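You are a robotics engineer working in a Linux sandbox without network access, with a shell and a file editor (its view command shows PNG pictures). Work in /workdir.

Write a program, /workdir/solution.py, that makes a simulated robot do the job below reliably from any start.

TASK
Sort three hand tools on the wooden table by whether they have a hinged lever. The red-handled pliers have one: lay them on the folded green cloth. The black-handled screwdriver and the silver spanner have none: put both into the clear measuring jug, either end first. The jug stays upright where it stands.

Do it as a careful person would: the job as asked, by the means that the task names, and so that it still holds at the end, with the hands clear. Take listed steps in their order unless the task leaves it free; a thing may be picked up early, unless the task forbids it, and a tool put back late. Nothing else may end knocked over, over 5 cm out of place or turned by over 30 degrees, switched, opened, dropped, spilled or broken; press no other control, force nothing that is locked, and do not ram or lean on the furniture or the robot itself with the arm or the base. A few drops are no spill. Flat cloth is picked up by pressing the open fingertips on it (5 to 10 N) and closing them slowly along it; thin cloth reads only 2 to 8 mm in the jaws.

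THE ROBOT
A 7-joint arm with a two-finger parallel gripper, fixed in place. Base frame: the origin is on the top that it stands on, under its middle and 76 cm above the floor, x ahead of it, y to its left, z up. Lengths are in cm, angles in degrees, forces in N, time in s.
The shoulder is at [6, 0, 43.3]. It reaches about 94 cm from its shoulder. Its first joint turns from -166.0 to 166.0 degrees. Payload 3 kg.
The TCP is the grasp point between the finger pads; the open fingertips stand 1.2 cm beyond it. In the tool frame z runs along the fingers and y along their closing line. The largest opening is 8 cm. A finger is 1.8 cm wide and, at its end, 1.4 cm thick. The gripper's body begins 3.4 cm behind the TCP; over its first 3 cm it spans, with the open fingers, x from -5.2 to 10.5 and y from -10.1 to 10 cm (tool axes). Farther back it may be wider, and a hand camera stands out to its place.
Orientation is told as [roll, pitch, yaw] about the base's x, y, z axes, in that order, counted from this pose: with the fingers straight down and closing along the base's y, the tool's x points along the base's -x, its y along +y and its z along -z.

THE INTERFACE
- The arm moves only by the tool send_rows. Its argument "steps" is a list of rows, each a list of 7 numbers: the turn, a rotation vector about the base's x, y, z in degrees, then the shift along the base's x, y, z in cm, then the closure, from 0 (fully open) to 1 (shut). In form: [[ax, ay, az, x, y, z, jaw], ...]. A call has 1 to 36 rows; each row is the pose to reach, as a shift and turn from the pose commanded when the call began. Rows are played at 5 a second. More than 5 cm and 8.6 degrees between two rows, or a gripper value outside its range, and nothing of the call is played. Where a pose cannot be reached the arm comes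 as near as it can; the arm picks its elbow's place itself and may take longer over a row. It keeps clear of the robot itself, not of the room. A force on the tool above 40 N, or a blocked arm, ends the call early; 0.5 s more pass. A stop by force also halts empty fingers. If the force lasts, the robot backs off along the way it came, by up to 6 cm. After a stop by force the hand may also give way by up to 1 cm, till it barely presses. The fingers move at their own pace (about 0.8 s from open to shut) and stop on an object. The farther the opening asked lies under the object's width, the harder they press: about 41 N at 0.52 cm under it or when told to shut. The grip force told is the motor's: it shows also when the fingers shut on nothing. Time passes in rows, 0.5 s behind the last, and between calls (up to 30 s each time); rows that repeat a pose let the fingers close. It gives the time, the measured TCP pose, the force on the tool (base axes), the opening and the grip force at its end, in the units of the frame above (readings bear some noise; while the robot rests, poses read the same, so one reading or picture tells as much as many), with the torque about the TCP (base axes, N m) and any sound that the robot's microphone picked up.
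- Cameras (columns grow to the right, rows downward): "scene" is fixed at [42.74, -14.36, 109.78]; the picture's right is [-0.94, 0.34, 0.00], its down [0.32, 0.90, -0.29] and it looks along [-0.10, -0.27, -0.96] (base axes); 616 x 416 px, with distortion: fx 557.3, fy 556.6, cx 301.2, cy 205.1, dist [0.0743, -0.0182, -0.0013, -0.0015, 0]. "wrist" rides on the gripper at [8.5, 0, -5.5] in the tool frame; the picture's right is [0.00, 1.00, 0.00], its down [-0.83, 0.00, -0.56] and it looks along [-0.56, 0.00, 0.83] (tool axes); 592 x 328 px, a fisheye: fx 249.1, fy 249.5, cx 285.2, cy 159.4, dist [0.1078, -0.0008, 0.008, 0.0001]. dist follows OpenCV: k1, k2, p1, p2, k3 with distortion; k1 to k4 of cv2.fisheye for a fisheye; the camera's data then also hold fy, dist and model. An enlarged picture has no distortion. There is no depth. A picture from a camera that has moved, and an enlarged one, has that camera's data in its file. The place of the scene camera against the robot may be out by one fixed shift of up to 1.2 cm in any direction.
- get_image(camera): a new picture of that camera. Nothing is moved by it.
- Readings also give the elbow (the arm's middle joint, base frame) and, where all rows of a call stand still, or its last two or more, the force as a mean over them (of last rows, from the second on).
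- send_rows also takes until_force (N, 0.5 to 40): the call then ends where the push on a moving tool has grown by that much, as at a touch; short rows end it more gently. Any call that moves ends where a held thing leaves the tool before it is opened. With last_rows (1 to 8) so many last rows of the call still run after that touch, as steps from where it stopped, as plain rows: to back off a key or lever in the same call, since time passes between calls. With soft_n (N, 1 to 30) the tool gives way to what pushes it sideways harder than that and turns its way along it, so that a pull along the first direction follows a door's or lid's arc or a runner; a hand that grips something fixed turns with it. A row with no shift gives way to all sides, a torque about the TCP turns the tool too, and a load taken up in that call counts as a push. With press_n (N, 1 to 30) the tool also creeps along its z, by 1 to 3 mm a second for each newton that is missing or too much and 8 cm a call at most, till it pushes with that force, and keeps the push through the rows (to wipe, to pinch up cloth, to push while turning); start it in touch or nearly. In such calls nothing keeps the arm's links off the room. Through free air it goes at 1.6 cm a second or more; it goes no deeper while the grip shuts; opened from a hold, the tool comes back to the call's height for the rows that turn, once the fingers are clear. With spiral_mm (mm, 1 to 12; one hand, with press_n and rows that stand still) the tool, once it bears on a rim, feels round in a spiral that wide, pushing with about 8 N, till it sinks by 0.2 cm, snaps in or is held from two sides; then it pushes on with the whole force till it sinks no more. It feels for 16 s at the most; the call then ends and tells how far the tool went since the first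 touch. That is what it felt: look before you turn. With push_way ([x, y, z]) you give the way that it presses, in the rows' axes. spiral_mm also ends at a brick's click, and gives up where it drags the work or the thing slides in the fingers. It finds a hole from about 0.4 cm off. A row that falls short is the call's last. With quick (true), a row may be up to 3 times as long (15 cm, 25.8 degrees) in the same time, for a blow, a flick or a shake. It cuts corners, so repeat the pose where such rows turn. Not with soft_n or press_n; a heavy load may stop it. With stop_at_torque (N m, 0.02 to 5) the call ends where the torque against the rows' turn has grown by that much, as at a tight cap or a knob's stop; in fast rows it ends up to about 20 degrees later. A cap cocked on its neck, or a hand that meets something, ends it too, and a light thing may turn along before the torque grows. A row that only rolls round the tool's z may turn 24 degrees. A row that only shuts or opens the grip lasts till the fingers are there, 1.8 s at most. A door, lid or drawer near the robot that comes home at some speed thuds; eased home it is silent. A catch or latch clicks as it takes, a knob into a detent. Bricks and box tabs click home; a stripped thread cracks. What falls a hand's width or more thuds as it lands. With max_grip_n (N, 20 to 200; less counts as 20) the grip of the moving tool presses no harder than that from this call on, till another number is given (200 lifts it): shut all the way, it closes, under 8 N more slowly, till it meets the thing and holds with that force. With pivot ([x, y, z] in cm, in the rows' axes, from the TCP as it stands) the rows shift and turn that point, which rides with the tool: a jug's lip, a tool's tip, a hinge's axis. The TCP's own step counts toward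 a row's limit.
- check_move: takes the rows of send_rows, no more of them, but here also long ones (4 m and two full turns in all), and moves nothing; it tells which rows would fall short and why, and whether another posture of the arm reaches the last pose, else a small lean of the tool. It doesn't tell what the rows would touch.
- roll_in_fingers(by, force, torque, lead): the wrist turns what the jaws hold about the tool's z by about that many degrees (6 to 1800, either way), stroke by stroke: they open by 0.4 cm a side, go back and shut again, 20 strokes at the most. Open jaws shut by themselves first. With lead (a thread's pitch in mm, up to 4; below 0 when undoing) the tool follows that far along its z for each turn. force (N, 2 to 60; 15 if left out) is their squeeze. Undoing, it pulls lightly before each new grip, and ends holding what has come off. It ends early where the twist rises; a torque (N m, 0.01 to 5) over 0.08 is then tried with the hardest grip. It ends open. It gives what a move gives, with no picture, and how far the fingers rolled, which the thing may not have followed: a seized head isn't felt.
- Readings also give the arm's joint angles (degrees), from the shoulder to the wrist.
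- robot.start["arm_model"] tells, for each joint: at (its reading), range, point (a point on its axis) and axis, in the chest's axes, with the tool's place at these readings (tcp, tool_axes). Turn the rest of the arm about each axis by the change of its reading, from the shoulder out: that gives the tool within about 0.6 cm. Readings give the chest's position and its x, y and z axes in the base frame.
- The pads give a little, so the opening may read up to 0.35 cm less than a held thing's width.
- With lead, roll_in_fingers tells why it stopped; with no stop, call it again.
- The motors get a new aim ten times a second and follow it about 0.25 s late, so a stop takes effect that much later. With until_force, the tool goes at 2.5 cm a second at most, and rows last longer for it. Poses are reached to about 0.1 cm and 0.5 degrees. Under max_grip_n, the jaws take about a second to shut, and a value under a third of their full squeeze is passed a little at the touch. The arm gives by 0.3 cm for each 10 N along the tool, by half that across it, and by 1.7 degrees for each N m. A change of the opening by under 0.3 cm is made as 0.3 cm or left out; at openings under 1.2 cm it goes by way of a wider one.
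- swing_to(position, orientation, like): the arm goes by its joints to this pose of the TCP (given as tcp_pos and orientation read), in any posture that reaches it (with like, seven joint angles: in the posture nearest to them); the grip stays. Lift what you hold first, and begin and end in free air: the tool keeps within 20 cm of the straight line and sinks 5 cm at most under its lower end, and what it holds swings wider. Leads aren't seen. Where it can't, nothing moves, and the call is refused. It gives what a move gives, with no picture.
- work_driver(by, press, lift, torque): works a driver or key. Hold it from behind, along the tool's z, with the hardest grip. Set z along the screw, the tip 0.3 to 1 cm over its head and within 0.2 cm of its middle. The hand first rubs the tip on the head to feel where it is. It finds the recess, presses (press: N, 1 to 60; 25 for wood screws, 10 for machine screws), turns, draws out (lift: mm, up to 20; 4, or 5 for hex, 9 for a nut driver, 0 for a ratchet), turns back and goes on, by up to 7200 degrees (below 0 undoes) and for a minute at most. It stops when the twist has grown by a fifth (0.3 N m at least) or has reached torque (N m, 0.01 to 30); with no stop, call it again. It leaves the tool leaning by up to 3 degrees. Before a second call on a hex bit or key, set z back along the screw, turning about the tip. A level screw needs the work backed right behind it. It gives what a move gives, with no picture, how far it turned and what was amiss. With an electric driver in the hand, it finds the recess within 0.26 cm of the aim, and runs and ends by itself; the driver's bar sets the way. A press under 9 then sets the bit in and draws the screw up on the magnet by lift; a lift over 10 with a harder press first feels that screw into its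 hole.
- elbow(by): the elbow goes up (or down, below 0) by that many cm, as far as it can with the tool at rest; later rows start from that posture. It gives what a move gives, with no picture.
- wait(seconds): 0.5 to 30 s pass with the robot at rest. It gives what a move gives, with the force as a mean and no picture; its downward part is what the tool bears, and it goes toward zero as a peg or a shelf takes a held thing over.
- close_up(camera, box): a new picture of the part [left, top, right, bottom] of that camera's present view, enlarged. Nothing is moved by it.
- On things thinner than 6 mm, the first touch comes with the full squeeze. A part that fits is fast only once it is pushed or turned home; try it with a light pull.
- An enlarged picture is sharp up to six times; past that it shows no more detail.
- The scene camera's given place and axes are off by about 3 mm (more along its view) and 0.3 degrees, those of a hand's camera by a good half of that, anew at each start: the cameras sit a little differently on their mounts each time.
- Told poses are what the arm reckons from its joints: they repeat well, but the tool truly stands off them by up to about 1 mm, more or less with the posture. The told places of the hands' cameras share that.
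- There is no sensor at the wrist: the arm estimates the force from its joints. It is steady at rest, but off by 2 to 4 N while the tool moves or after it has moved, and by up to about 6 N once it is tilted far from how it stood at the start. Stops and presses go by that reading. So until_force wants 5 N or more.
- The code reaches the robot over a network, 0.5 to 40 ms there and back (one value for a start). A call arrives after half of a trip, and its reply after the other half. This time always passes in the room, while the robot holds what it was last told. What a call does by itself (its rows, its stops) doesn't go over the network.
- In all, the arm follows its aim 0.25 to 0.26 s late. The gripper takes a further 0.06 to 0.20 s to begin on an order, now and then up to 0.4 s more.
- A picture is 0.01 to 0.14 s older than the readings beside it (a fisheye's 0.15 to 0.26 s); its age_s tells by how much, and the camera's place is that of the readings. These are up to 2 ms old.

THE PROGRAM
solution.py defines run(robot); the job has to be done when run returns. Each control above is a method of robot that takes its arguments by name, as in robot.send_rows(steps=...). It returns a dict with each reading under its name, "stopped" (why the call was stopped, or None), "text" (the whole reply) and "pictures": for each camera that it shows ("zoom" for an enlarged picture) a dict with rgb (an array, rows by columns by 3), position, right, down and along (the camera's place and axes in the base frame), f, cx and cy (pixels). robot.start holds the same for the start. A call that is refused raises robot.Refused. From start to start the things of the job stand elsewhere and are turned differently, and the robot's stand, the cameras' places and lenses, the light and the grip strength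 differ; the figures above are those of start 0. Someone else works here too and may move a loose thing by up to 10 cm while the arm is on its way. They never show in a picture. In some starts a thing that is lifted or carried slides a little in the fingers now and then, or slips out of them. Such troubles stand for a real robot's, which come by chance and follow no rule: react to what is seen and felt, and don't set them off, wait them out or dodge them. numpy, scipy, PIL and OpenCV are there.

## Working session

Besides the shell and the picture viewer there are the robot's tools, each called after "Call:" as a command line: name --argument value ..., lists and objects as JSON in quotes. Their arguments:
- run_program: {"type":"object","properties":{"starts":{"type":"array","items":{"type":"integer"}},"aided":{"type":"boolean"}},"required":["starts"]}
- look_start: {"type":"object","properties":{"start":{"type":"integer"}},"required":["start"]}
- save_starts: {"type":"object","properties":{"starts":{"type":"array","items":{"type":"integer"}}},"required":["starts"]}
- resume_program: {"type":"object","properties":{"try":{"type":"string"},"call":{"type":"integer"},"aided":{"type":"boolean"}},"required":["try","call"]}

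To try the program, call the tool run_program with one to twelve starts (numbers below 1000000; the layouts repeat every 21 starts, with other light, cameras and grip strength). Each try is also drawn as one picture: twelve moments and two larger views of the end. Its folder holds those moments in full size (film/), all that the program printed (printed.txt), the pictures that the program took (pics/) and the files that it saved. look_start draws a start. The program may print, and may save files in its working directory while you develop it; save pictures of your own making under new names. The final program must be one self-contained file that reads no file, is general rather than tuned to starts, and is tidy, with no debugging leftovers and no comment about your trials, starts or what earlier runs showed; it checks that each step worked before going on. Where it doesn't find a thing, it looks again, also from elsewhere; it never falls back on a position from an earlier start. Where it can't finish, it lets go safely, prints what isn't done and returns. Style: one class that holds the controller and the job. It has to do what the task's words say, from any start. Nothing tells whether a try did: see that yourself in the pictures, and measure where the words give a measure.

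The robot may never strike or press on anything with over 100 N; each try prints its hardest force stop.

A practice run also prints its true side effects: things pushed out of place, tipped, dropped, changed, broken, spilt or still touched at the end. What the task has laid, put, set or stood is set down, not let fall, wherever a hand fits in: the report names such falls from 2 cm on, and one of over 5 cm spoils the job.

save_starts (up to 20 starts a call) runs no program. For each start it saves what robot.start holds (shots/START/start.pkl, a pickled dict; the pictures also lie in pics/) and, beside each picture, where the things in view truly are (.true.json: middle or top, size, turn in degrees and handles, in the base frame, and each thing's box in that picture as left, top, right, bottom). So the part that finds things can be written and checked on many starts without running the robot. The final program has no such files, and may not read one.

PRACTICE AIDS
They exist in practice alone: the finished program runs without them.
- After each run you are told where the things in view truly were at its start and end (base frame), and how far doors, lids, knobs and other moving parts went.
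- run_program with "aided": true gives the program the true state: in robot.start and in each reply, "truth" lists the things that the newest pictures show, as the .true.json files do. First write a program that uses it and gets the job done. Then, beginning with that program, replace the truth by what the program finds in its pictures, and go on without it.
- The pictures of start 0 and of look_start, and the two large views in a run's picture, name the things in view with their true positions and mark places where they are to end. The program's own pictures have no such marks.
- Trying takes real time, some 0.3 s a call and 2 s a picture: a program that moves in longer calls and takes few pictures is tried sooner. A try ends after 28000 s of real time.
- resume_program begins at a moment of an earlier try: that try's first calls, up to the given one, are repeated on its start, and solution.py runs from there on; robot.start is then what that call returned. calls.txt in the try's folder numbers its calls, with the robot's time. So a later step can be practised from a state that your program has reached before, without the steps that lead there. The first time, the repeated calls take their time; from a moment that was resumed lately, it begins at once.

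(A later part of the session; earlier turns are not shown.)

View /workdir/runs/035_start214/film.png

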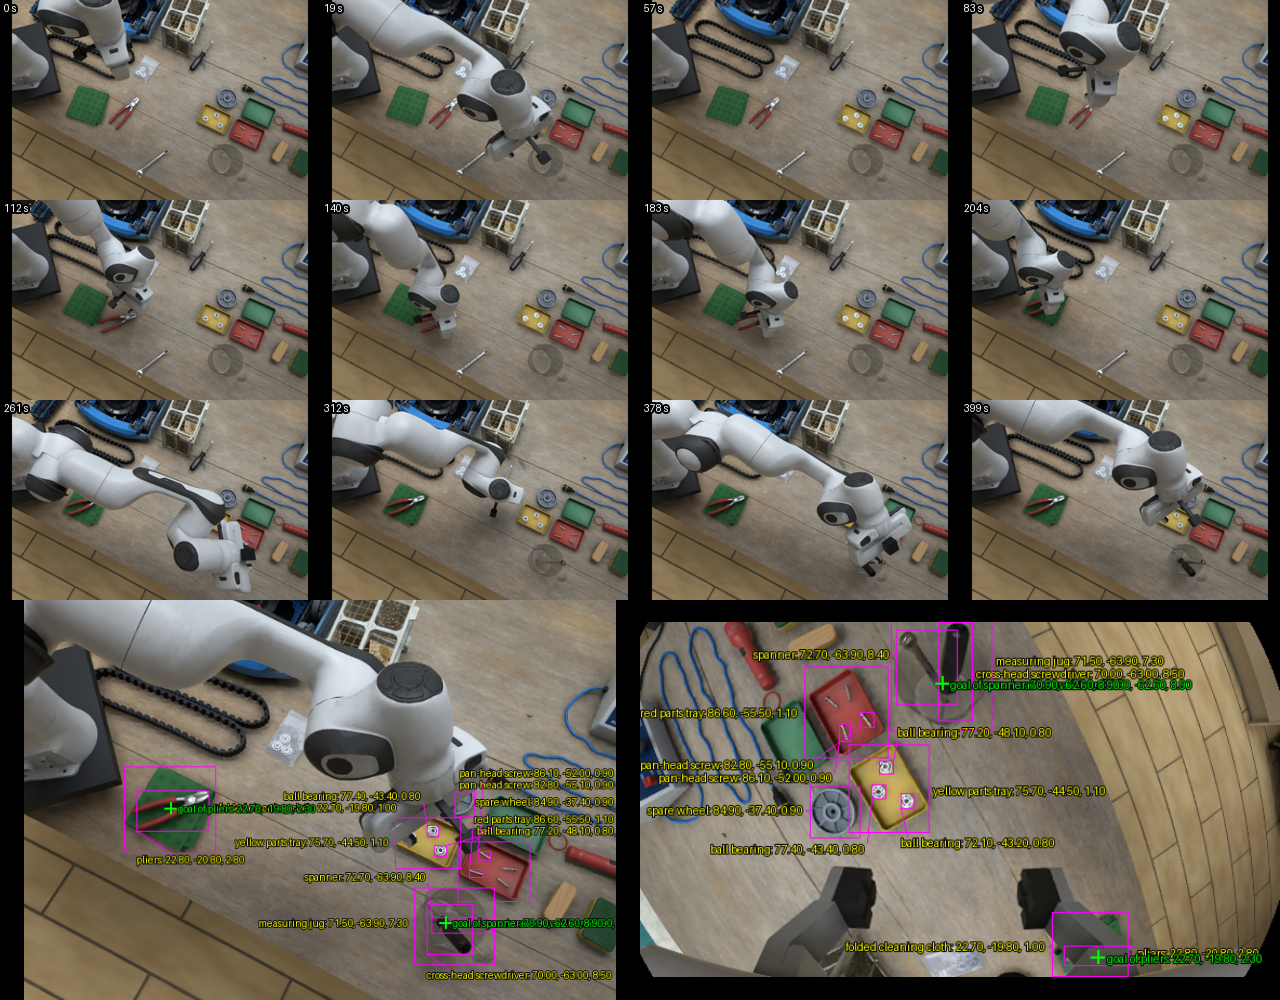

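Call:
run_program --starts '[223,224,225,226,227,228,229,230,231,232]' --aided false

```text
start 223: the program ran to its end; ended at 1062 s after 737 calls; force stops 0; side effects: none; picture: runs/036_start223/film.png
truly, at the start (base frame, cm): pliers middle [40.0, 40.2, 0.8], turned -61.0 degrees; folded cleaning cloth middle [25.6, 19.9, 1.0], turned 107.0 degrees; cross-head screwdriver middle [29.9, 62.1, 1.4], turned 98.0 degrees; measuring jug middle [58.5, 57.3, 7.3], turned -139.0 degrees; spanner middle [62.4, 41.7, 0.4], turned 61.0 degrees; track link middle [14.2, 36.5, 1.4], turned to -0.0 degrees (shut 0.0, open 50.0); track link middle [13.4, 32.8, 1.4], turned to -0.0 degrees (shut 0.0, open 50.0)
truly, at the end (base frame, cm): pliers middle [35.8, 54.7, 0.8], turned 90.0 degrees; folded cleaning cloth middle [25.6, 19.9, 1.0], turned 107.0 degrees; cross-head screwdriver middle [61.1, 59.0, 8.7], turned -73.0 degrees; measuring jug middle [58.5, 57.3, 7.3], turned -138.0 degrees; spanner middle [58.8, 61.0, 8.6], turned -68.0 degrees; filter basket lid middle [2.3, 73.3, 16.5], turned to 10.8 degrees (shut 0.0, open 120.0); filter basket catch middle [8.0, 79.9, 16.1], turned to 0.0 degrees (shut 90.0, open 0.0); bagged ball bearing middle [17.7, 48.2, 0.5], turned 84.0 degrees; zip bag of bearings middle [14.7, 50.3, 0.4]; bagged ball bearing middle [14.8, 48.7, 0.5], turned 45.0 degrees; bagged ball bearing middle [15.9, 46.4, 0.5], turned 65.0 degrees; track link middle [9.1, 44.3, 1.4], turned to 0.0 degrees (shut 0.0, open 50.0); track link middle [11.9, 39.1, 1.4], turned to 0.0 degrees (shut 0.0, open 50.0); track link middle [14.2, 36.5, 1.4], turned to -0.0 degrees (shut 0.0, open 50.0); track link middle [6.6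, 46.5, 1.4], turned to 0.0 degrees (shut 0.0, open 50.0); track link middle [8.1, 40.6, 1.4], turned to 0.0 degrees (shut 0.0, open 50.0)
truly, parts that move: track link turns from 0 (shut) to 50 (open) degrees: -0 at the start, -0 to -0 on the way, -0 at the end; track link turns from 0 (shut) to 50 (open) degrees: -0 at the start, -0 to -0 on the way, -0 at the end; filter basket lid turns from 0 (shut) to 120 (open) degrees: 10.8 at the start, 10.8 to 10.8 on the way, 10.8 at the end; filter basket catch turns from 90 (shut) to 0 (open) degrees: 0 at the start, 0 to 0 on the way, 0 at the end; front right wheel turns from 0 (shut) to 360 (open) degrees: -0 at the start, -0 to -0 on the way, -0 at the end; track link turns from 0 (shut) to 50 (open) degrees: 0 at the start, 0 to 0 on the way, 0 at the end; track link turns from 0 (shut) to 50 (open) degrees: 0 at the start, 0 to 0 on the way, 0 at the end; track link turns from 0 (shut) to 50 (open) degrees: -0 at the start, -0 to -0 on the way, -0 at the end
Not done: the pliers could not be brought to the cloth.

start 224: the program ran to its end; ended at 517 s after 381 calls; force stops 0; side effects: none; picture: runs/036_start224/film.png
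truly, at the start (base frame, cm): pliers middle [43.3, 35.1, 0.8], turned -48.0 degrees; folded cleaning cloth middle [24.5, 20.4, 1.0], turned 123.0 degrees; cross-head screwdriver middle [24.8, 65.0, 1.4], turned 148.0 degrees; measuring jug middle [52.4, 56.9, 7.3], turned -72.0 degrees; spanner middle [43.1, 47.4, 0.4], turned 135.0 degrees; pump seal screw middle [-21.0, 43.0, 10.6], turned to 0.0 degrees (shut 0.0, open 720.0); pump grille middle [-27.1, 48.9, 15.6], turned 45.0 degrees; pump impeller middle [-27.1, 48.9, 13.8], turned to 0.0 degrees (shut 0.0, open 360.0)
truly, at the end (base frame, cm): pliers middle [23.9, 20.8, 2.8], turned -119.0 degrees; folded cleaning cloth middle [24.5, 20.4, 1.0], turned 123.0 degrees; cross-head screwdriver middle [53.1, 59.5, 8.5], turned -65.0 degrees; measuring jug middle [52.3, 56.8, 7.3], turned -74.0 degrees; spanner middle [51.2, 60.7, 8.2], turned -60.0 degrees; ball bearing middle [39.7, 68.5, 0.8], turned 45.0 degrees; yellow parts tray middle [41.0, 72.1, 1.1], turned 45.0 degrees; ball bearing middle [39.9, 73.8, 0.8], turned 45.0 degrees; ball bearing middle [44.6, 73.7, 0.8], turned 45.0 degrees
truly, parts that move: pump seal screw turns from 0 (shut) to 720 (open) degrees: 0 at the start, 0 to 0 on the way, 0 at the end; pump impeller turns from 0 (shut) to 360 (open) degrees: 0 at the start, 0 to 0 on the way, 0 at the end; track link turns from 0 (shut) to 50 (open) degrees: -0 at the start, -0 to -0 on the way, -0 at the end; track link turns from 0 (shut) to 50 (open) degrees: -0 at the start, -0 to -0 on the way, -0 at the end; track link turns from 0 (shut) to 50 (open) degrees: -0 at the start, -0 to -0 on the way, -0 at the end; track link turns from 0 (shut) to 50 (open) degrees: 0 at the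 start, 0 to 0 on the way, 0 at the end; filter basket lid turns from 0 (shut) to 120 (open) degrees: 10.8 at the start, 10.8 to 10.8 on the way, 10.8 at the end; filter basket catch turns from 90 (shut) to 0 (open) degrees: 0 at the start, 0 to 0 on the way, 0 at the end
Starting this step afresh: the fingers did not get the pliers.
Starting this step afresh: the pliers slipped out of the fingers.
Starting this step afresh: the pliers slipped out of the fingers.
Starting this step afresh: the pliers slipped out of the fingers.
Starting this step afresh: the spanner slipped out of the fingers.

start 225: the program ran to its end; ended at 511 s after 356 calls; force stops 0; side effects: none; picture: runs/036_start225/film.png
truly, at the start (base frame, cm): pliers middle [34.5, 47.7, 0.8], turned 118.0 degrees; folded cleaning cloth middle [18.8, 14.0, 1.0], turned -140.0 degrees; cross-head screwdriver middle [20.4, 82.5, 1.4], turned -56.0 degrees; measuring jug middle [58.3, 71.1, 7.3], turned 49.0 degrees; spanner middle [62.6, 50.3, 0.4], turned 41.0 degrees; right hood latch middle [-16.7, 68.2, 34.6], turned to 0.0 degrees (shut 90.0, open 0.0); track link middle [11.9, 46.1, 1.4], turned to 0.0 degrees (shut 0.0, open 50.0); track link middle [14.2, 43.6, 1.4], turned to -0.0 degrees (shut 0.0, open 50.0); track link middle [9.1, 51.3, 1.4], turned to 0.0 degrees (shut 0.0, open 50.0); track link middle [8.1, 47.6, 1.4], turned to 0.0 degrees (shut 0.0, open 50.0); track link middle [8.3, 45.3, 1.4], turned to 0.0 degrees (shut 0.0, open 50.0); track link middle [13.4, 39.9, 1.4], turned to -0.0 degrees (shut 0.0, open 50.0); bagged ball bearing middle [15.9, 53.5, 0.5], turned 65.0 degrees; track link middle [6.6, 53.6, 1.4], turned to 0.0 degrees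 (shut 0.0, open 50.0); bagged ball bearing middle [17.7, 55.2, 0.5], turned 84.0 degrees; bagged ball bearing middle [14.8, 55.8, 0.5], turned 45.0 degrees
truly, at the end (base frame, cm): pliers middle [19.8, 13.4, 2.8], turned -5.0 degrees; folded cleaning cloth middle [18.8, 14.0, 1.0], turned -140.0 degrees; cross-head screwdriver middle [59.2, 69.9, 8.7], turned -102.0 degrees; measuring jug middle [58.3, 71.1, 7.3], turned 49.0 degrees; spanner middle [58.3, 72.2, 8.5], turned -94.0 degrees; ball bearing middle [46.8, 75.6, 0.8], turned 45.0 degrees; yellow parts tray middle [48.1, 79.2, 1.1], turned 45.0 degrees; ball bearing middle [47.0, 80.9, 0.8], turned 45.0 degrees; ball bearing middle [51.6, 80.7, 0.8], turned 45.0 degrees
truly, parts that move: right hood latch turns from 90 (shut) to 0 (open) degrees: 0 at the start, 0 to 0 on the way, 0 at the end; track link turns from 0 (shut) to 50 (open) degrees: 0 at the start, 0 to 0 on the way, 0 at the end; track link turns from 0 (shut) to 50 (open) degrees: -0 at the start, -0 to -0 on the way, -0 at the end; track link turns from 0 (shut) to 50 (open) degrees: 0 at the start, 0 to 0 on the way, 0 at the end; track link turns from 0 (shut) to 50 (open) degrees: 0 at the start, 0 to 0 on the way, 0 at the end; track link turns from 0 (shut) to 50 (open) degrees: 0 at the start, 0 to 0 on the way, 0 at the end; track link turns from 0 (shut) to 50 (open) degrees: -0 at the start, -0 to -0 on the way, -0 at the end; track link turns from 0 (shut) to 50 (open) degrees: 0 at the start, 0 to 0 on the way, 0 at the end
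Starting this step afresh: the spanner slipped out of the fingers.
Starting this step afresh: the jug did not show where it was seen before.

start 226: the program ran to its end; ended at 471 s after 330 calls; force stops 0; side effects: none; picture: runs/036_start226/film.png
truly, at the start (base frame, cm): pliers middle [74.2, -20.4, 0.8], turned 87.0 degrees; folded cleaning cloth middle [79.2, -43.7, 1.0], turned 32.0 degrees; cross-head screwdriver middle [61.8, -18.5, 1.4], turned -103.0 degrees; measuring jug middle [82.9, 27.9, 7.3], turned -142.0 degrees; spanner middle [91.8, -8.6, 0.4], turned -169.0 degrees; filter basket catch middle [29.1, -22.8, 16.1], turned to 0.0 degrees (shut 90.0, open 0.0); filter basket lid middle [29.8, -31.5, 16.5], turned to 10.8 degrees (shut 0.0, open 120.0); filter basket middle [30.0, -31.3, 7.9], turned 90.0 degrees; dead leaf middle [36.7, -27.2, 1.1], turned 75.0 degrees; dead leaf middle [33.3, -27.2, 1.1], turned 102.0 degrees; dead leaf middle [36.5, -34.0, 1.1], turned 110.0 degrees; dead leaf middle [33.0, -33.7, 1.1], turned 80.0 degrees; dead leaf middle [24.5, -28.4, 1.1], turned 40.0 degrees; front right wheel middle [34.8, -46.6, 7.5], turned to -0.0 degrees (shut 0.0, open 360.0); dead leaf middle [26.5, -34.7, 1.1], turned 130.0 degrees
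truly, at the end (base frame, cm): pliers middle [75.0, -45.8, 2.8], turned -44.0 degrees; folded cleaning cloth middle [79.2, -43.7, 1.0], turned 32.0 degrees; cross-head screwdriver middle [85.7, 28.3, 8.7], turned -121.0 degrees; measuring jug middle [83.0, 28.0, 7.3], turned -142.0 degrees; spanner middle [86.0, 30.4, 8.2], turned -126.0 degrees; nail brush middle [64.0, 30.0, 1.7], turned 170.0 degrees; sponge middle [64.0, 39.5, 1.6]; pan-head screw middle [64.9, 18.5, 0.9], turned 76.0 degrees; pan-head screw middle [61.4, 18.7, 0.9], turned 110.0 degrees; torch middle [51.5, 36.5, 2.2], turned 94.0 degrees; grease tub middle [62.0, 50.0, 1.7], turned 90.0 degrees; red parts tray middle [63.0, 15.5, 1.1], turned 90.0 degrees; pan-head screw middle [65.5, 12.5, 0.9], turned 98.0 degrees; pan-head screw middle [60.9, 12.7, 0.9], turned 80.0 degrees; small o-ring middle [50.5, 26.2, 0.2], turned 90.0 degrees
truly, parts that move: filter basket catch turns from 90 (shut) to 0 (open) degrees: 0 at the start, 0 to 0 on the way, 0 at the end; filter basket lid turns from 0 (shut) to 120 (open) degrees: 10.8 at the start, 10.8 to 10.8 on the way, 10.8 at the end; front right wheel turns from 0 (shut) to 360 (open) degrees: -0 at the start, -0 to -0 on the way, -0 at the end; track link turns from 0 (shut) to 50 (open) degrees: -0 at the start, -0 to -0 on the way, -0 at the end; track link turns from 0 (shut) to 50 (open) degrees: -0 at the start, -0 to -0 on the way, -0 at the end; track link turns from 0 (shut) to 50 (open) degrees: 0 at the start, 0 to 0 on the way, 0 at the end; track link turns from 0 (shut) to 50 (open) degrees: -0 at the start, -0 to -0 on the way, -0 at the end; track link turns from 0 (shut) to 50 (open) degrees: 0 at the start, 0 to 0 on the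 way, 0 at the end
Starting this step afresh: the fingers did not get the spanner.

start 227: the program ran to its end; ended at 378 s after 269 calls; force stops 0; side effects: none; picture: runs/036_start227/film.png
truly, at the start (base frame, cm): pliers middle [55.8, 0.3, 0.8], turned 101.0 degrees; folded cleaning cloth middle [24.9, -2.6, 1.0], turned -5.0 degrees; cross-head screwdriver middle [65.5, 17.6, 1.4], turned -164.0 degrees; measuring jug middle [95.6, -2.5, 7.3], turned 20.0 degrees; spanner middle [71.9, -5.0, 0.4], turned -153.0 degrees
truly, at the end (base frame, cm): pliers middle [27.0, -3.2, 2.8], turned 55.0 degrees; folded cleaning cloth middle [24.9, -2.6, 1.0], turned -4.0 degrees; cross-head screwdriver middle [94.5, -3.2, 8.5], turned -164.0 degrees; measuring jug middle [95.5, -2.4, 7.3], turned 20.0 degrees; spanner middle [96.2, -5.0, 8.6], turned 138.0 degrees; ball bearing middle [81.5, 20.4, 0.8], turned 0.0 degrees; ball bearing middle [88.6, 20.6, 0.8], turned 0.0 degrees; yellow parts tray middle [85.0, 22.0, 1.1], turned 0.0 degrees; ball bearing middle [85.4, 24.0, 0.8], turned 0.0 degrees; pan-head screw middle [97.5, 19.5, 0.9], turned 8.0 degrees
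truly, parts that move: track link turns from 0 (shut) to 50 (open) degrees: -0 at the start, -0 to -0 on the way, -0 at the end; track link turns from 0 (shut) to 50 (open) degrees: -0 at the start, -0 to -0 on the way, -0 at the end; track link turns from 0 (shut) to 50 (open) degrees: -0 at the start, -0 to -0 on the way, -0 at the end; track link turns from 0 (shut) to 50 (open) degrees: -0 at the start, -0 to -0 on the way, -0 at the end; track link turns from 0 (shut) to 50 (open) degrees: -0 at the start, -0 to -0 on the way, -0 at the end; track link turns from 0 (shut) to 50 (open) degrees: 0 at the start, 0 to 0 on the way, 0 at the end; track link turns from 0 (shut) to 50 (open) degrees: 0 at the start, 0 to 0 on the way, 0 at the end; filter basket catch turns from 90 (shut) to 0 (open) degrees: 0 at the start, 0 to 0 on the way, 0 at the end

start 228: the program ran to its end; ended at 344 s after 236 calls; force stops 0; side effects: none; picture: runs/036_start228/film.png
truly, at the start (base frame, cm): pliers middle [59.8, -2.6, 0.8], turned 109.0 degrees; folded cleaning cloth middle [38.7, 8.2, 1.0], turned -82.0 degrees; cross-head screwdriver middle [61.9, 17.8, 1.4], turned 81.0 degrees; measuring jug middle [80.1, -5.1, 7.3], turned -66.0 degrees; spanner middle [76.6, 25.9, 0.4], turned -65.0 degrees
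truly, at the end (base frame, cm): pliers middle [39.8, 9.0, 2.8], turned -175.0 degrees; folded cleaning cloth middle [38.7, 8.2, 1.0], turned -82.0 degrees; cross-head screwdriver middle [79.6, -4.0, 8.5], turned 112.0 degrees; measuring jug middle [80.1, -5.1, 7.3], turned -66.0 degrees; spanner middle [81.1, -2.0, 8.4], turned -116.0 degrees; ball bearing middle [86.5, 20.4, 0.8], turned 0.0 degrees
truly, parts that move: track link turns from 0 (shut) to 50 (open) degrees: -0 at the start, -0 to -0 on the way, -0 at the end; track link turns from 0 (shut) to 50 (open) degrees: -0 at the start, -0 to -0 on the way, -0 at the end; track link turns from 0 (shut) to 50 (open) degrees: -0 at the start, -0 to -0 on the way, -0 at the end; track link turns from 0 (shut) to 50 (open) degrees: 0 at the start, 0 to 0 on the way, 0 at the end; track link turns from 0 (shut) to 50 (open) degrees: -0 at the start, -0 to -0 on the way, -0 at the end; track link turns from 0 (shut) to 50 (open) degrees: 0 at the start, 0 to 0 on the way, 0 at the end; track link turns from 0 (shut) to 50 (open) degrees: 0 at the start, 0 to 0 on the way, 0 at the end; track link turns from 0 (shut) to 50 (open) degrees: 0 at the start, 0 to 0 on the way, 0 at the end

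start 229: the program ran to its end; ended at 620 s after 458 calls; force stops 0; side effects: none; picture: runs/036_start229/film.png
truly, at the start (base frame, cm): pliers middle [45.6, 38.3, 0.8], turned -90.0 degrees; folded cleaning cloth middle [28.6, 24.4, 1.0], turned 75.0 degrees; cross-head screwdriver middle [28.6, 52.8, 1.4], turned -34.0 degrees; measuring jug middle [61.9, 64.7, 7.3], turned 96.0 degrees; spanner middle [51.1, 53.9, 0.4], turned -28.0 degrees; pump seal screw middle [-17.5, 46.6, 10.6], turned to 0.0 degrees (shut 0.0, open 720.0); track link middle [1.8, 39.0, 1.4], turned to 0.0 degrees (shut 0.0, open 50.0); track link middle [1.8, 40.9, 1.4], turned to 0.0 degrees (shut 0.0, open 50.0); track link middle [4.8, 41.7, 1.4], turned to 0.0 degrees (shut 0.0, open 50.0); track link middle [7.2, 33.3, 1.4], turned to -0.0 degrees (shut 0.0, open 50.0); track link middle [-1.1, 37.9, 1.4], turned to 0.0 degrees (shut 0.0, open 50.0); track link middle [-1.1, 36.1, 1.4], turned to 0.0 degrees (shut 0.0, open 50.0); track link middle [9.9, 36.4, 1.4], turned to -0.0 degrees (shut 0.0, open 50.0); track link middle [4.2, 30.5, 1.4], turned to -0.0 degrees (shut 0.0, open 50.0); track link middle [4.6, 44.1, 1.4], turned to 0.0 degrees (shut 0.0, open 50.0); track link middle [8.4, 42.6, 1.4], turned to 0.0 degrees (shut 0.0, open 50.0)
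truly, at the end (base frame, cm): pliers middle [28.5, 25.3, 2.8], turned -150.0 degrees; folded cleaning cloth middle [28.6, 24.4, 1.0], turned 75.0 degrees; cross-head screwdriver middle [61.2, 61.9, 8.5], turned 129.0 degrees; measuring jug middle [61.9, 64.6, 7.3], turned 97.0 degrees; spanner middle [61.0, 64.8, 8.3], turned -65.0 degrees; ball bearing middle [43.2, 72.0, 0.8], turned 45.0 degrees; yellow parts tray middle [44.6, 75.7, 1.1], turned 45.0 degrees; ball bearing middle [48.1, 77.2, 0.8], turned 45.0 degrees; ball bearing middle [43.4, 77.3, 0.8], turned 45.0 degrees
truly, parts that move: pump seal screw turns from 0 (shut) to 720 (open) degrees: 0 at the start, 0 to 0 on the way, 0 at the end; track link turns from 0 (shut) to 50 (open) degrees: 0 at the start, 0 to 0 on the way, 0 at the end; track link turns from 0 (shut) to 50 (open) degrees: 0 at the start, 0 to 0 on the way, 0 at the end; track link turns from 0 (shut) to 50 (open) degrees: 0 at the start, 0 to 0 on the way, 0 at the end; track link turns from 0 (shut) to 50 (open) degrees: -0 at the start, -0 to -0 on the way, -0 at the end; track link turns from 0 (shut) to 50 (open) degrees: 0 at the start, 0 to 0 on the way, 0 at the end; track link turns from 0 (shut) to 50 (open) degrees: 0 at the start, 0 to 0 on the way, 0 at the end; track link turns from 0 (shut) to 50 (open) degrees: -0 at the start, -0 to -0 on the way, -0 at the end
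Starting this step afresh: the fingers did not get the spanner.
Starting this step afresh: the spanner slipped out of the fingers.
Starting this step afresh: the spanner slipped out of the fingers.
Starting this step afresh: the spanner slipped out of the fingers.
Starting this step afresh: the spanner slipped out of the fingers.
Starting this step afresh: the spanner slipped out of the fingers.

start 230: the program ran to its end; ended at 696 s after 519 calls; force stops 0; side effects: none; picture: runs/036_start230/film.png
truly, at the start (base frame, cm): pliers middle [86.1, -24.7, 0.8], turned -93.0 degrees; folded cleaning cloth middle [67.1, -52.1, 1.0], turned -178.0 degrees; cross-head screwdriver middle [44.0, -27.3, 1.4], turned 12.0 degrees; measuring jug middle [71.4, 24.3, 7.3], turned 13.0 degrees; spanner middle [65.1, 3.1, 0.4], turned -87.0 degrees; ball bearing middle [54.4, 3.6, 0.8], turned 90.0 degrees; ball bearing middle [51.0, 0.4, 0.8], turned 90.0 degrees; yellow parts tray middle [53.0, 0.0, 1.1], turned 90.0 degrees; ball bearing middle [54.6, -3.5, 0.8], turned 90.0 degrees; pan-head screw middle [55.5, 12.5, 0.9], turned 98.0 degrees; pan-head screw middle [50.9, 12.7, 0.9], turned 80.0 degrees; red parts tray middle [53.0, 15.5, 1.1], turned 90.0 degrees; spare wheel middle [41.5, 1.5, 0.9], turned 90.0 degrees; pan-head screw middle [54.9, 18.5, 0.9], turned 76.0 degrees; pan-head screw middle [51.4, 18.7, 0.9], turned 110.0 degrees; green parts tray middle [41.5, 16.5, 1.1], turned 90.0 degrees
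truly, at the end (base frame, cm): pliers middle [66.5, -52.2, 2.8], turned -44.0 degrees; folded cleaning cloth middle [67.1, -52.1, 1.0], turned -178.0 degrees; cross-head screwdriver middle [69.9, 24.3, 8.5], turned -57.0 degrees; measuring jug middle [71.4, 24.4, 7.3], turned 13.0 degrees; spanner middle [72.7, 22.9, 8.6], turned 147.0 degrees
truly, parts that move: track link turns from 0 (shut) to 50 (open) degrees: -0 at the start, -0 to -0 on the way, -0 at the end; track link turns from 0 (shut) to 50 (open) degrees: -0 at the start, -0 to -0 on the way, -0 at the end; track link turns from 0 (shut) to 50 (open) degrees: -0 at the start, -0 to -0 on the way, -0 at the end; track link turns from 0 (shut) to 50 (open) degrees: 0 at the start, 0 to 0 on the way, 0 at the end; track link turns from 0 (shut) to 50 (open) degrees: -0 at the start, -0 to -0 on the way, -0 at the end; track link turns from 0 (shut) to 50 (open) degrees: 0 at the start, 0 to 0 on the way, 0 at the end; track link turns from 0 (shut) to 50 (open) degrees: -0 at the start, -0 to -0 on the way, -0 at the end; track link turns from 0 (shut) to 50 (open) degrees: 0 at the start, 0 to 0 on the way, 0 at the end
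Starting this step afresh: the fingers did not get the spanner.
Starting this step afresh: the spanner slipped out of the fingers.
Not done: the spanner could not be brought to the jug.

start 231: the program ran to its end; ended at 404 s after 292 calls; force stops 0; side effects: none; picture: runs/036_start231/film.png
truly, at the start (base frame, cm): pliers middle [30.2, -43.0, 0.8], turned -11.0 degrees; folded cleaning cloth middle [19.1, -17.8, 1.0], turned 118.0 degrees; cross-head screwdriver middle [42.9, -30.7, 1.4], turned 68.0 degrees; measuring jug middle [51.9, -56.3, 7.3], turned 136.0 degrees; spanner middle [59.8, -33.5, 0.4], turned 10.0 degrees
truly, at the end (base frame, cm): pliers middle [20.0, -19.8, 2.8], turned -4.0 degrees; folded cleaning cloth middle [19.1, -17.8, 1.0], turned 118.0 degrees; cross-head screwdriver middle [53.7, -57.6, 8.5], turned -139.0 degrees; measuring jug middle [51.9, -56.3, 7.3], turned 136.0 degrees; spanner middle [55.6, -59.1, 8.6], turned 150.0 degrees; ball bearing middle [68.5, -39.6, 0.8], turned -45.0 degrees; yellow parts tray middle [72.1, -41.0, 1.1], turned -45.0 degrees; ball bearing middle [73.7, -44.5, 0.8], turned -45.0 degrees; ball bearing middle [73.8, -39.9, 0.8], turned -45.0 degrees
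truly, parts that move: track link turns from 0 (shut) to 50 (open) degrees: -0 at the start, -0 to -0 on the way, -0 at the end; track link turns from 0 (shut) to 50 (open) degrees: -0 at the start, -0 to -0 on the way, -0 at the end; track link turns from 0 (shut) to 50 (open) degrees: -0 at the start, -0 to -0 on the way, -0 at the end; track link turns from 0 (shut) to 50 (open) degrees: -0 at the start, -0 to -0 on the way, -0 at the end; track link turns from 0 (shut) to 50 (open) degrees: 0 at the start, 0 to 0 on the way, 0 at the end; track link turns from 0 (shut) to 50 (open) degrees: -0 at the start, -0 to -0 on the way, -0 at the end; track link turns from 0 (shut) to 50 (open) degrees: 0 at the start, 0 to 0 on the way, 0 at the end; track link turns from 0 (shut) to 50 (open) degrees: 0 at the start, 0 to 0 on the way, 0 at the end
Starting this step afresh: the spanner slipped out of the fingers.
Starting this step afresh: the spanner slipped out of the fingers.

start 232: the program ran to its end; ended at 381 s after 275 calls; force stops 0; side effects: none; picture: runs/036_start232/film.png
truly, at the start (base frame, cm): pliers middle [47.2, 3.8, 0.8], turned 89.0 degrees; folded cleaning cloth middle [26.2, 5.2, 1.0], turned 23.0 degrees; cross-head screwdriver middle [52.1, 29.1, 1.4], turned -74.0 degrees; measuring jug middle [78.4, 3.1, 7.3], turned -117.0 degrees; spanner middle [58.8, -4.6, 0.4], turned 143.0 degrees
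truly, at the end (base frame, cm): pliers middle [27.2, 5.3, 2.8], turned 55.0 degrees; folded cleaning cloth middle [26.2, 5.2, 1.0], turned 23.0 degrees; cross-head screwdriver middle [80.8, 5.0, 8.4], turned -98.0 degrees; measuring jug middle [78.6, 3.1, 7.3], turned -115.0 degrees; spanner middle [79.4, 7.4, 8.5], turned -89.0 degrees; ball bearing middle [76.5, 20.4, 0.8], turned 0.0 degrees; yellow parts tray middle [80.0, 22.0, 1.1], turned 0.0 degrees; ball bearing middle [80.4, 24.0, 0.8], turned 0.0 degrees; ball bearing middle [83.6, 20.6, 0.8], turned 0.0 degrees
truly, parts that move: track link turns from 0 (shut) to 50 (open) degrees: -0 at the start, -0 to -0 on the way, -0 at the end; track link turns from 0 (shut) to 50 (open) degrees: -0 at the start, -0 to -0 on the way, -0 at the end; track link turns from 0 (shut) to 50 (open) degrees: -0 at the start, -0 to -0 on the way, -0 at the end; track link turns from 0 (shut) to 50 (open) degrees: -0 at the start, -0 to -0 on the way, -0 at the end; track link turns from 0 (shut) to 50 (open) degrees: 0 at the start, 0 to 0 on the way, 0 at the end; track link turns from 0 (shut) to 50 (open) degrees: -0 at the start, -0 to -0 on the way, -0 at the end; track link turns from 0 (shut) to 50 (open) degrees: 0 at the start, 0 to 0 on the way, 0 at the end; track link turns from 0 (shut) to 50 (open) degrees: 0 at the start, 0 to 0 on the way, 0 at the end
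```

View /workdir/runs/036_start223/film.png

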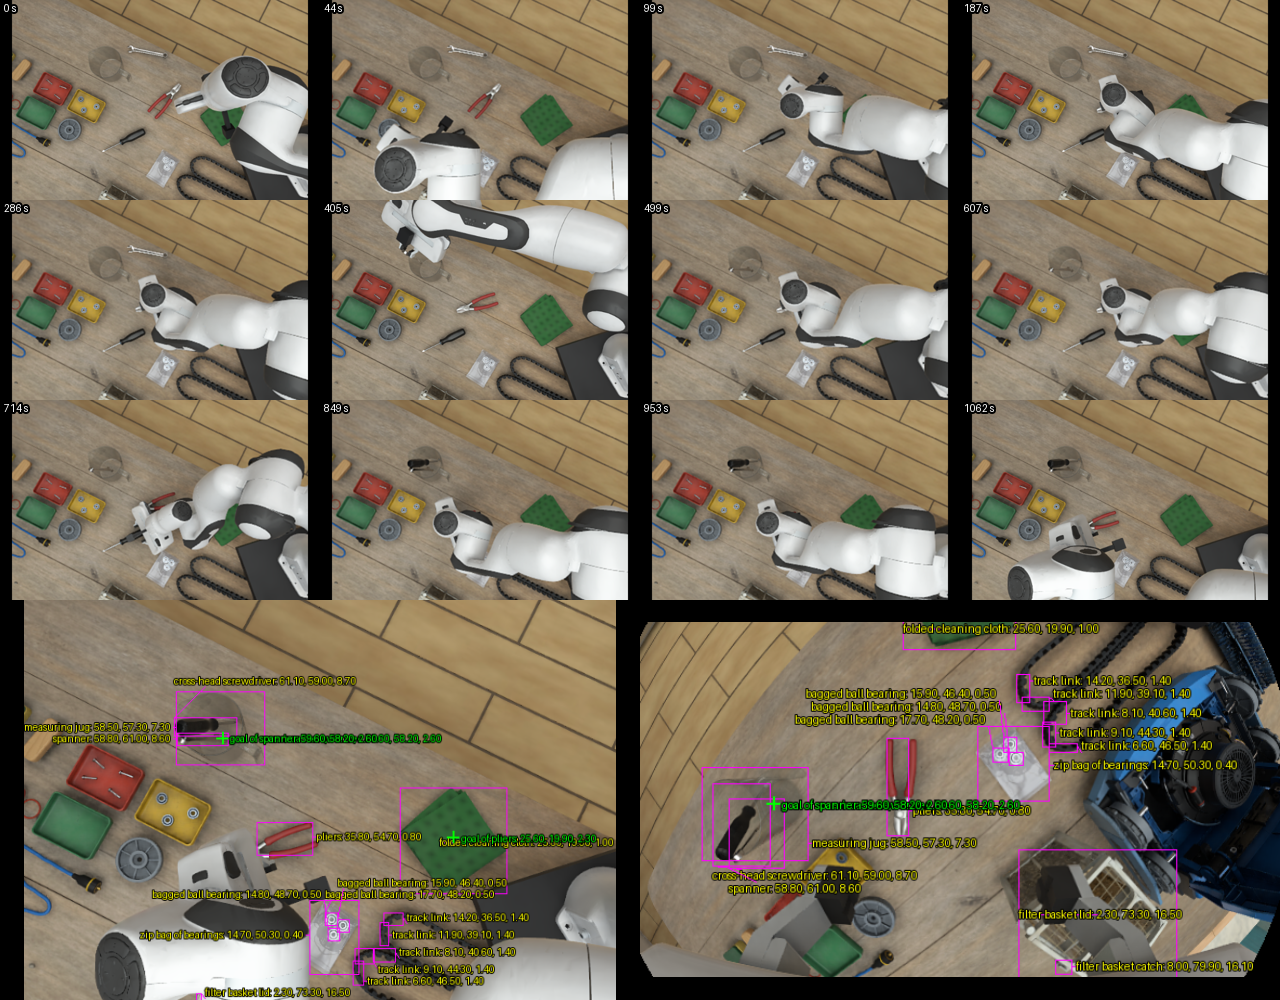

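View /workdir/runs/036_start230/film.png

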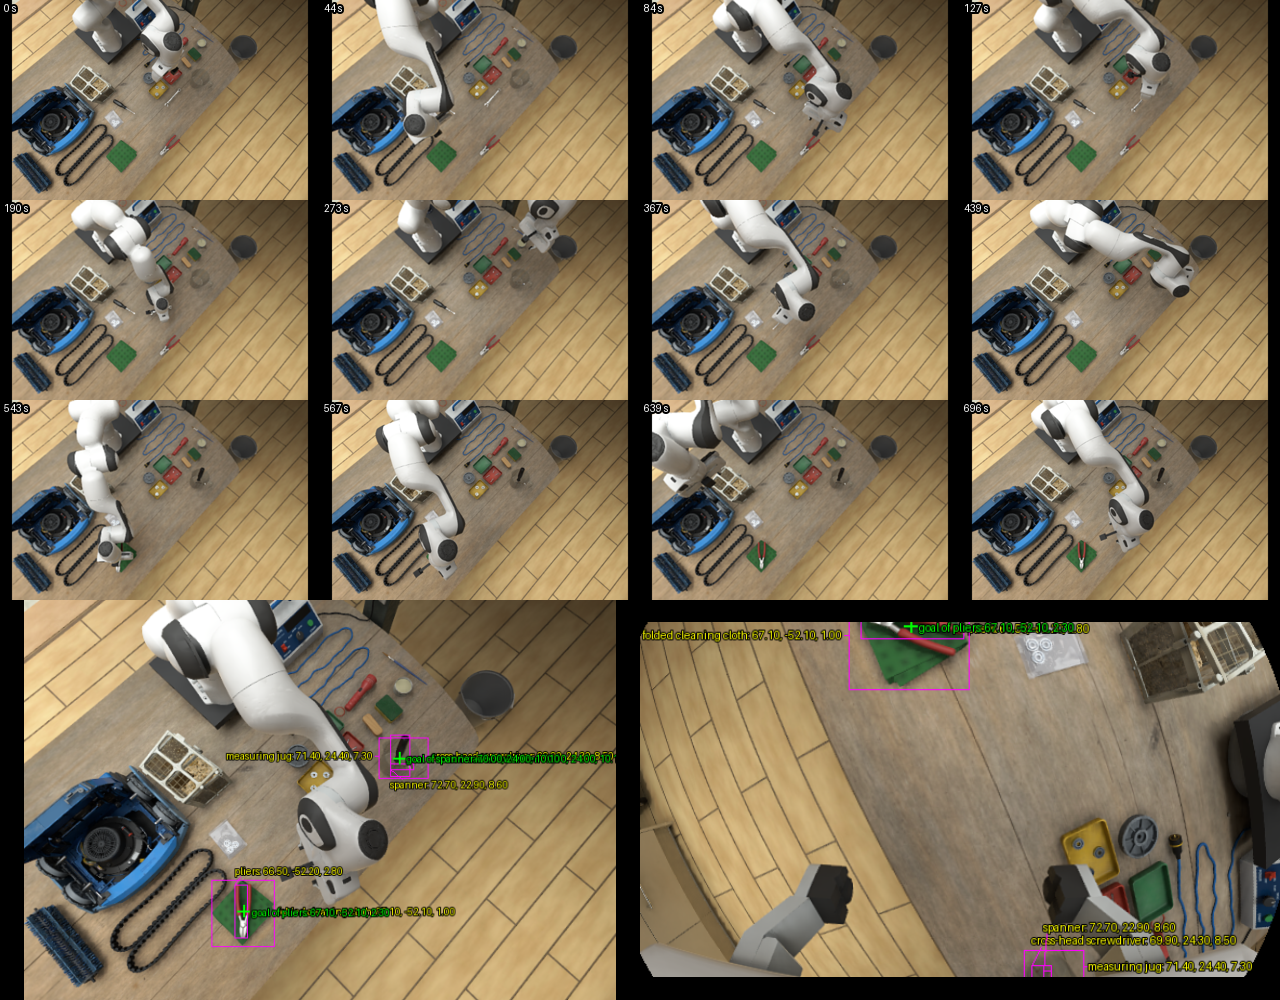

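```bash
cd /workdir && ls runs/036_start223 && cat runs/036_start223/printed.txt && ls runs/036_start223/pics | wc -l && head -5 runs/036_start223/calls.txt && wc -l dev/src/*.py && cat dev/build.sh && cat dev/p_dev.py && cat dev/lg.sh
```

```text
calls.txt
film
film.png
pics
printed.txt
solution.py
Not done: the pliers could not be brought to the cloth.
234
1 1.9 s send_rows
2 1.9 s get_image
3 4.0 s get_image
4 4.4 s check_move
5 6.6 s send_rows
  218 dev/src/10_head.py
  100 dev/src/20_vision.py
  255 dev/src/25_detect.py
  470 dev/src/30_class.py
  225 dev/src/40_plan.py
  400 dev/src/50_job.py
 1668 total
#!/bin/bash
cd /workdir; cat dev/src/*.py "$@" > solution.py; python3 -m py_compile solution.py && wc -l solution.py; rm -rf __pycache__


def run(robot):
    import pickle, traceback, warnings, time, builtins
    warnings.simplefilter('ignore')
    NAMES={'pliers':'pliers','folded cleaning cloth':'cloth','cross-head screwdriver':'screwdriver','measuring jug':'jug','spanner':'spanner'}
    LOG=[];TR={};lines=[];LIMIT=1200
    class Abort(BaseException): pass
    def tp(n,t):
        c=np.array(t['centre']);u=heading(t['yaw'])[:2];v=np.array([-u[1],u[0]])
        return np.r_[c[:2]+{'jug':-1.4*u,'pliers':.8*v}.get(n,0),t['yaw']]
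    def say(*a): lines.append(f'{s.reading.get("time_s",0):5.0f} '+' '.join(str(x) for x in a))
    def err(self,name,view):
        T=LOG[view['id']]['T']
        if name in T and name in self.things and 'yaw' in T[name]:
            t=tp(name,T[name]);d=self.things[name]-t;return np.r_[((d*[1,1,0])@turn(UP,t[2]))[:2],0 if name=='jug' else wrap(d[2],90 if name=='cloth' else 360)].round(2)
        return ''
    def pr(*a): say('PRINT',*a);builtins.print(round(s.reading.get('time_s',0)),*a)
    globals()['print']=pr
    po=polish;SC=[0]
    def po2(*a,**k):
        r=po(*a,**k)
        if k: SC[0]=round(float(r[1]),2)
        return r
    ca=candidates;CS=[0]
    def ca2(*a):
        r=ca(*a);CS[0]=round(float(r[0][0]),2) if r else 0;return r
    globals().update(polish=po2,candidates=ca2)
    lt=standing_tool
    def lt2(views,name,jug):
        view=views[0];r=lt(views,name,jug);T=LOG[view['id']]['T']
        say('  leaning',name,'#%d'%view['id'],round(float(r[0]),2),'top',(r[1]+jug*[1,1,0]).round(1),'true',T.get(name,{}).get('centre'));return r
    globals()['standing_tool']=lt2
    class Dev(ToolSorter):
        def picture(self,camera):
            if time.time()-t0>LIMIT: raise Abort
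            v=super().picture(camera)
            T={NAMES[t['name']]:t for t in self.last.get('truth',[]) if t['name'] in NAMES}
            for n,t in T.items():
                if n in TR and n not in self.touched and np.linalg.norm(np.subtract(t['centre'],TR[n]['centre']))>.4: say('  TRUTH moved',n,TR[n]['centre'],TR[n].get('yaw'),'->',t['centre'],t.get('yaw'))
                if not(self.held and self.held.name==n): self.touched.discard(n)
            TR.update(T)
            if self.held and self.held.name in T:
                p,R=self.measured_pose();h=self.held
                say('  inhand',h.name,'#%d'%len(LOG),(((np.array(T[h.name]['centre'])-p)@R-h.position)@h.axes-[0,-.8*(h.name=='pliers'),SIZES[h.name][2]/2]).round(1),'gap',self.reading['finger_gap'])
            v['id']=len(LOG);LOG.append(dict(cal=1,view={k:x for k,x in v.items() if k not in('colour','tone')},camera=camera,T=T,gap=self.reading['finger_gap'],pose=self.measured_pose(),held=self.held and tuple(self.held),things=dict(self.things),handle=self.handle_yaw,t=self.reading.get('time_s'),stack=[f.name for f in traceback.extract_stack()[-9:-1] if f.name!='g'],q=self.joints))
            return v
        def spot(self,name,view,*a,**k):
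            old=self.things.get(name);r=super().spot(name,view,*a,**k)
            if not k and 'confirm' not in [f.name for f in traceback.extract_stack()[-3:]] or r and not is_near(self.things[name],old,1.5,400): say('  spot',name,'#%d'%view['id'],bool(r),CS[0],err(self,name,view))
            return r
        def confirm(self,name,view):
            r=super().confirm(name,view);say('  confirm',name,'#%d'%view['id'],r,SC[0],CS[0],err(self,name,view));return r
        def moved_things(self,names):
            r=super().moved_things(names)
            for n in r: say('  SCAN moved',n,'#%d'%(len(LOG)-1),self.things[n].round(),self.alarms[-1].round())
            return r
        def glide(self,p,a,then=()):
            q=self.joints;r=super().glide(p,a,then)
            if not r: say('  GLIDE failed',q.round(),'to',p.round(),[f.name for f in traceback.extract_stack()[-5:-1] if f.name!='g'],self.chk[:110])
            return r
        def playable(self,*a):
            self.chk='-';return super().playable(*a)
        def follow(self,*a,**k):
            if self.held: self.touched.add(self.held.name)
            r=super().follow(*a,**k)
            if not r: say('  FOLLOW short',(self.reading['stopped'] or '')[:60],self.position.round(1),'goal',np.reshape(a[0],(-1,3))[-1].round(1),'F',self.reading['ft_force'],[f.name for f in traceback.extract_stack()[-4:-1] if f.name!='g'])
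            return r
        def set_opening(self,o):
            g=super().set_opening(o);say('  open',round(o,1),(self.reading['stopped'] or '')[:20],'gap',g,self.position.round(1),'tilt',round(np.degrees(np.arccos(min(1,-self.axes[2,2])))),'q',self.joints.round());return g
        def release(self):
            n=super().release();say('  release',n,self.things[n].round(1),'z',self.position[2].round(1));return n
    def wrapm(n):
        f=getattr(ToolSorter,n)
        def g(self,*a,**k):
            h0=self.held;r=f(self,*a,**k)
            x=len(r) if isinstance(r,list) else r
            if n=='lower': x=np.round(r,2)
            if n=='check_hold': x='same' if self.held is h0 or np.allclose(self.held.axes,h0.axes) and np.allclose(self.held.position,h0.position) else ((self.held.position-h0.position).round(1),round(np.degrees(Rotation.from_matrix(self.held.axes@h0.axes.T).magnitude())))
            if n=='straighten_arm': x=self.joints.round()
            if n=='plan' and r: x=(x,round(float(r[0][1].cost),1))
            if n=='survey' and a[0]=='jug': x=(x,self.handle_yaw,TR.get('jug',{}).get('yaw'))
            if n not in('hover_over','park') or not r: say(n,*[y for y in a if isinstance(y,str)],'->',x)
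            return r
        setattr(Dev,n,g)
    for n in ('survey','plan','straighten_arm','hover_over','park','in_place','check_hold','slide','lower'):
        if hasattr(ToolSorter,n): wrapm(n)
    class R:
        def __getattr__(_,k):
            f=getattr(robot,k)
            if k in('get_image','close_up'):
                def g(**kw): s.last=f(**kw);return s.last
                return g
            if k=='check_move':
                def g(**kw):
                    try: r=f(**kw)
                    except robot.Refused as e: s.chk='REF '+str(e);raise
                    s.chk=r['text'];return r
                return g
            return f
    resumed=len(robot.start.get('pictures',{}))<2
    if resumed: robot.start['pictures']={c:robot.get_image(camera=c)['pictures'][c] for c in('scene','wrist')}
    s=Dev(R());s.touched=set();s.chk='';t0=time.time();np.set_printoptions(suppress=True,linewidth=200)
    try:
        if 'scenario' in globals(): scenario(s,say)
        s.run()
    except Abort: say('ABORT')
    except Exception: say(traceback.format_exc());builtins.print(traceback.format_exc()[-500:])
    say('end',sorted(s.done));builtins.print(lines[-1],'real',round(time.time()-t0))
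    open('dev.txt','w').write('\n'.join(lines)+'\n');pickle.dump(LOG,open('log.pkl','wb'))
#!/bin/bash
# condensed log
grep -v "straighten\|survey .* True\|inhand\|plan .*-> 0\|  open [1-9]" /workdir/runs/$1/dev.txt | sed 's/Starting this step afresh/AFRESH/; s/ q \[.*//; s/  */ /g' | cut -c1-${2:-150}
```

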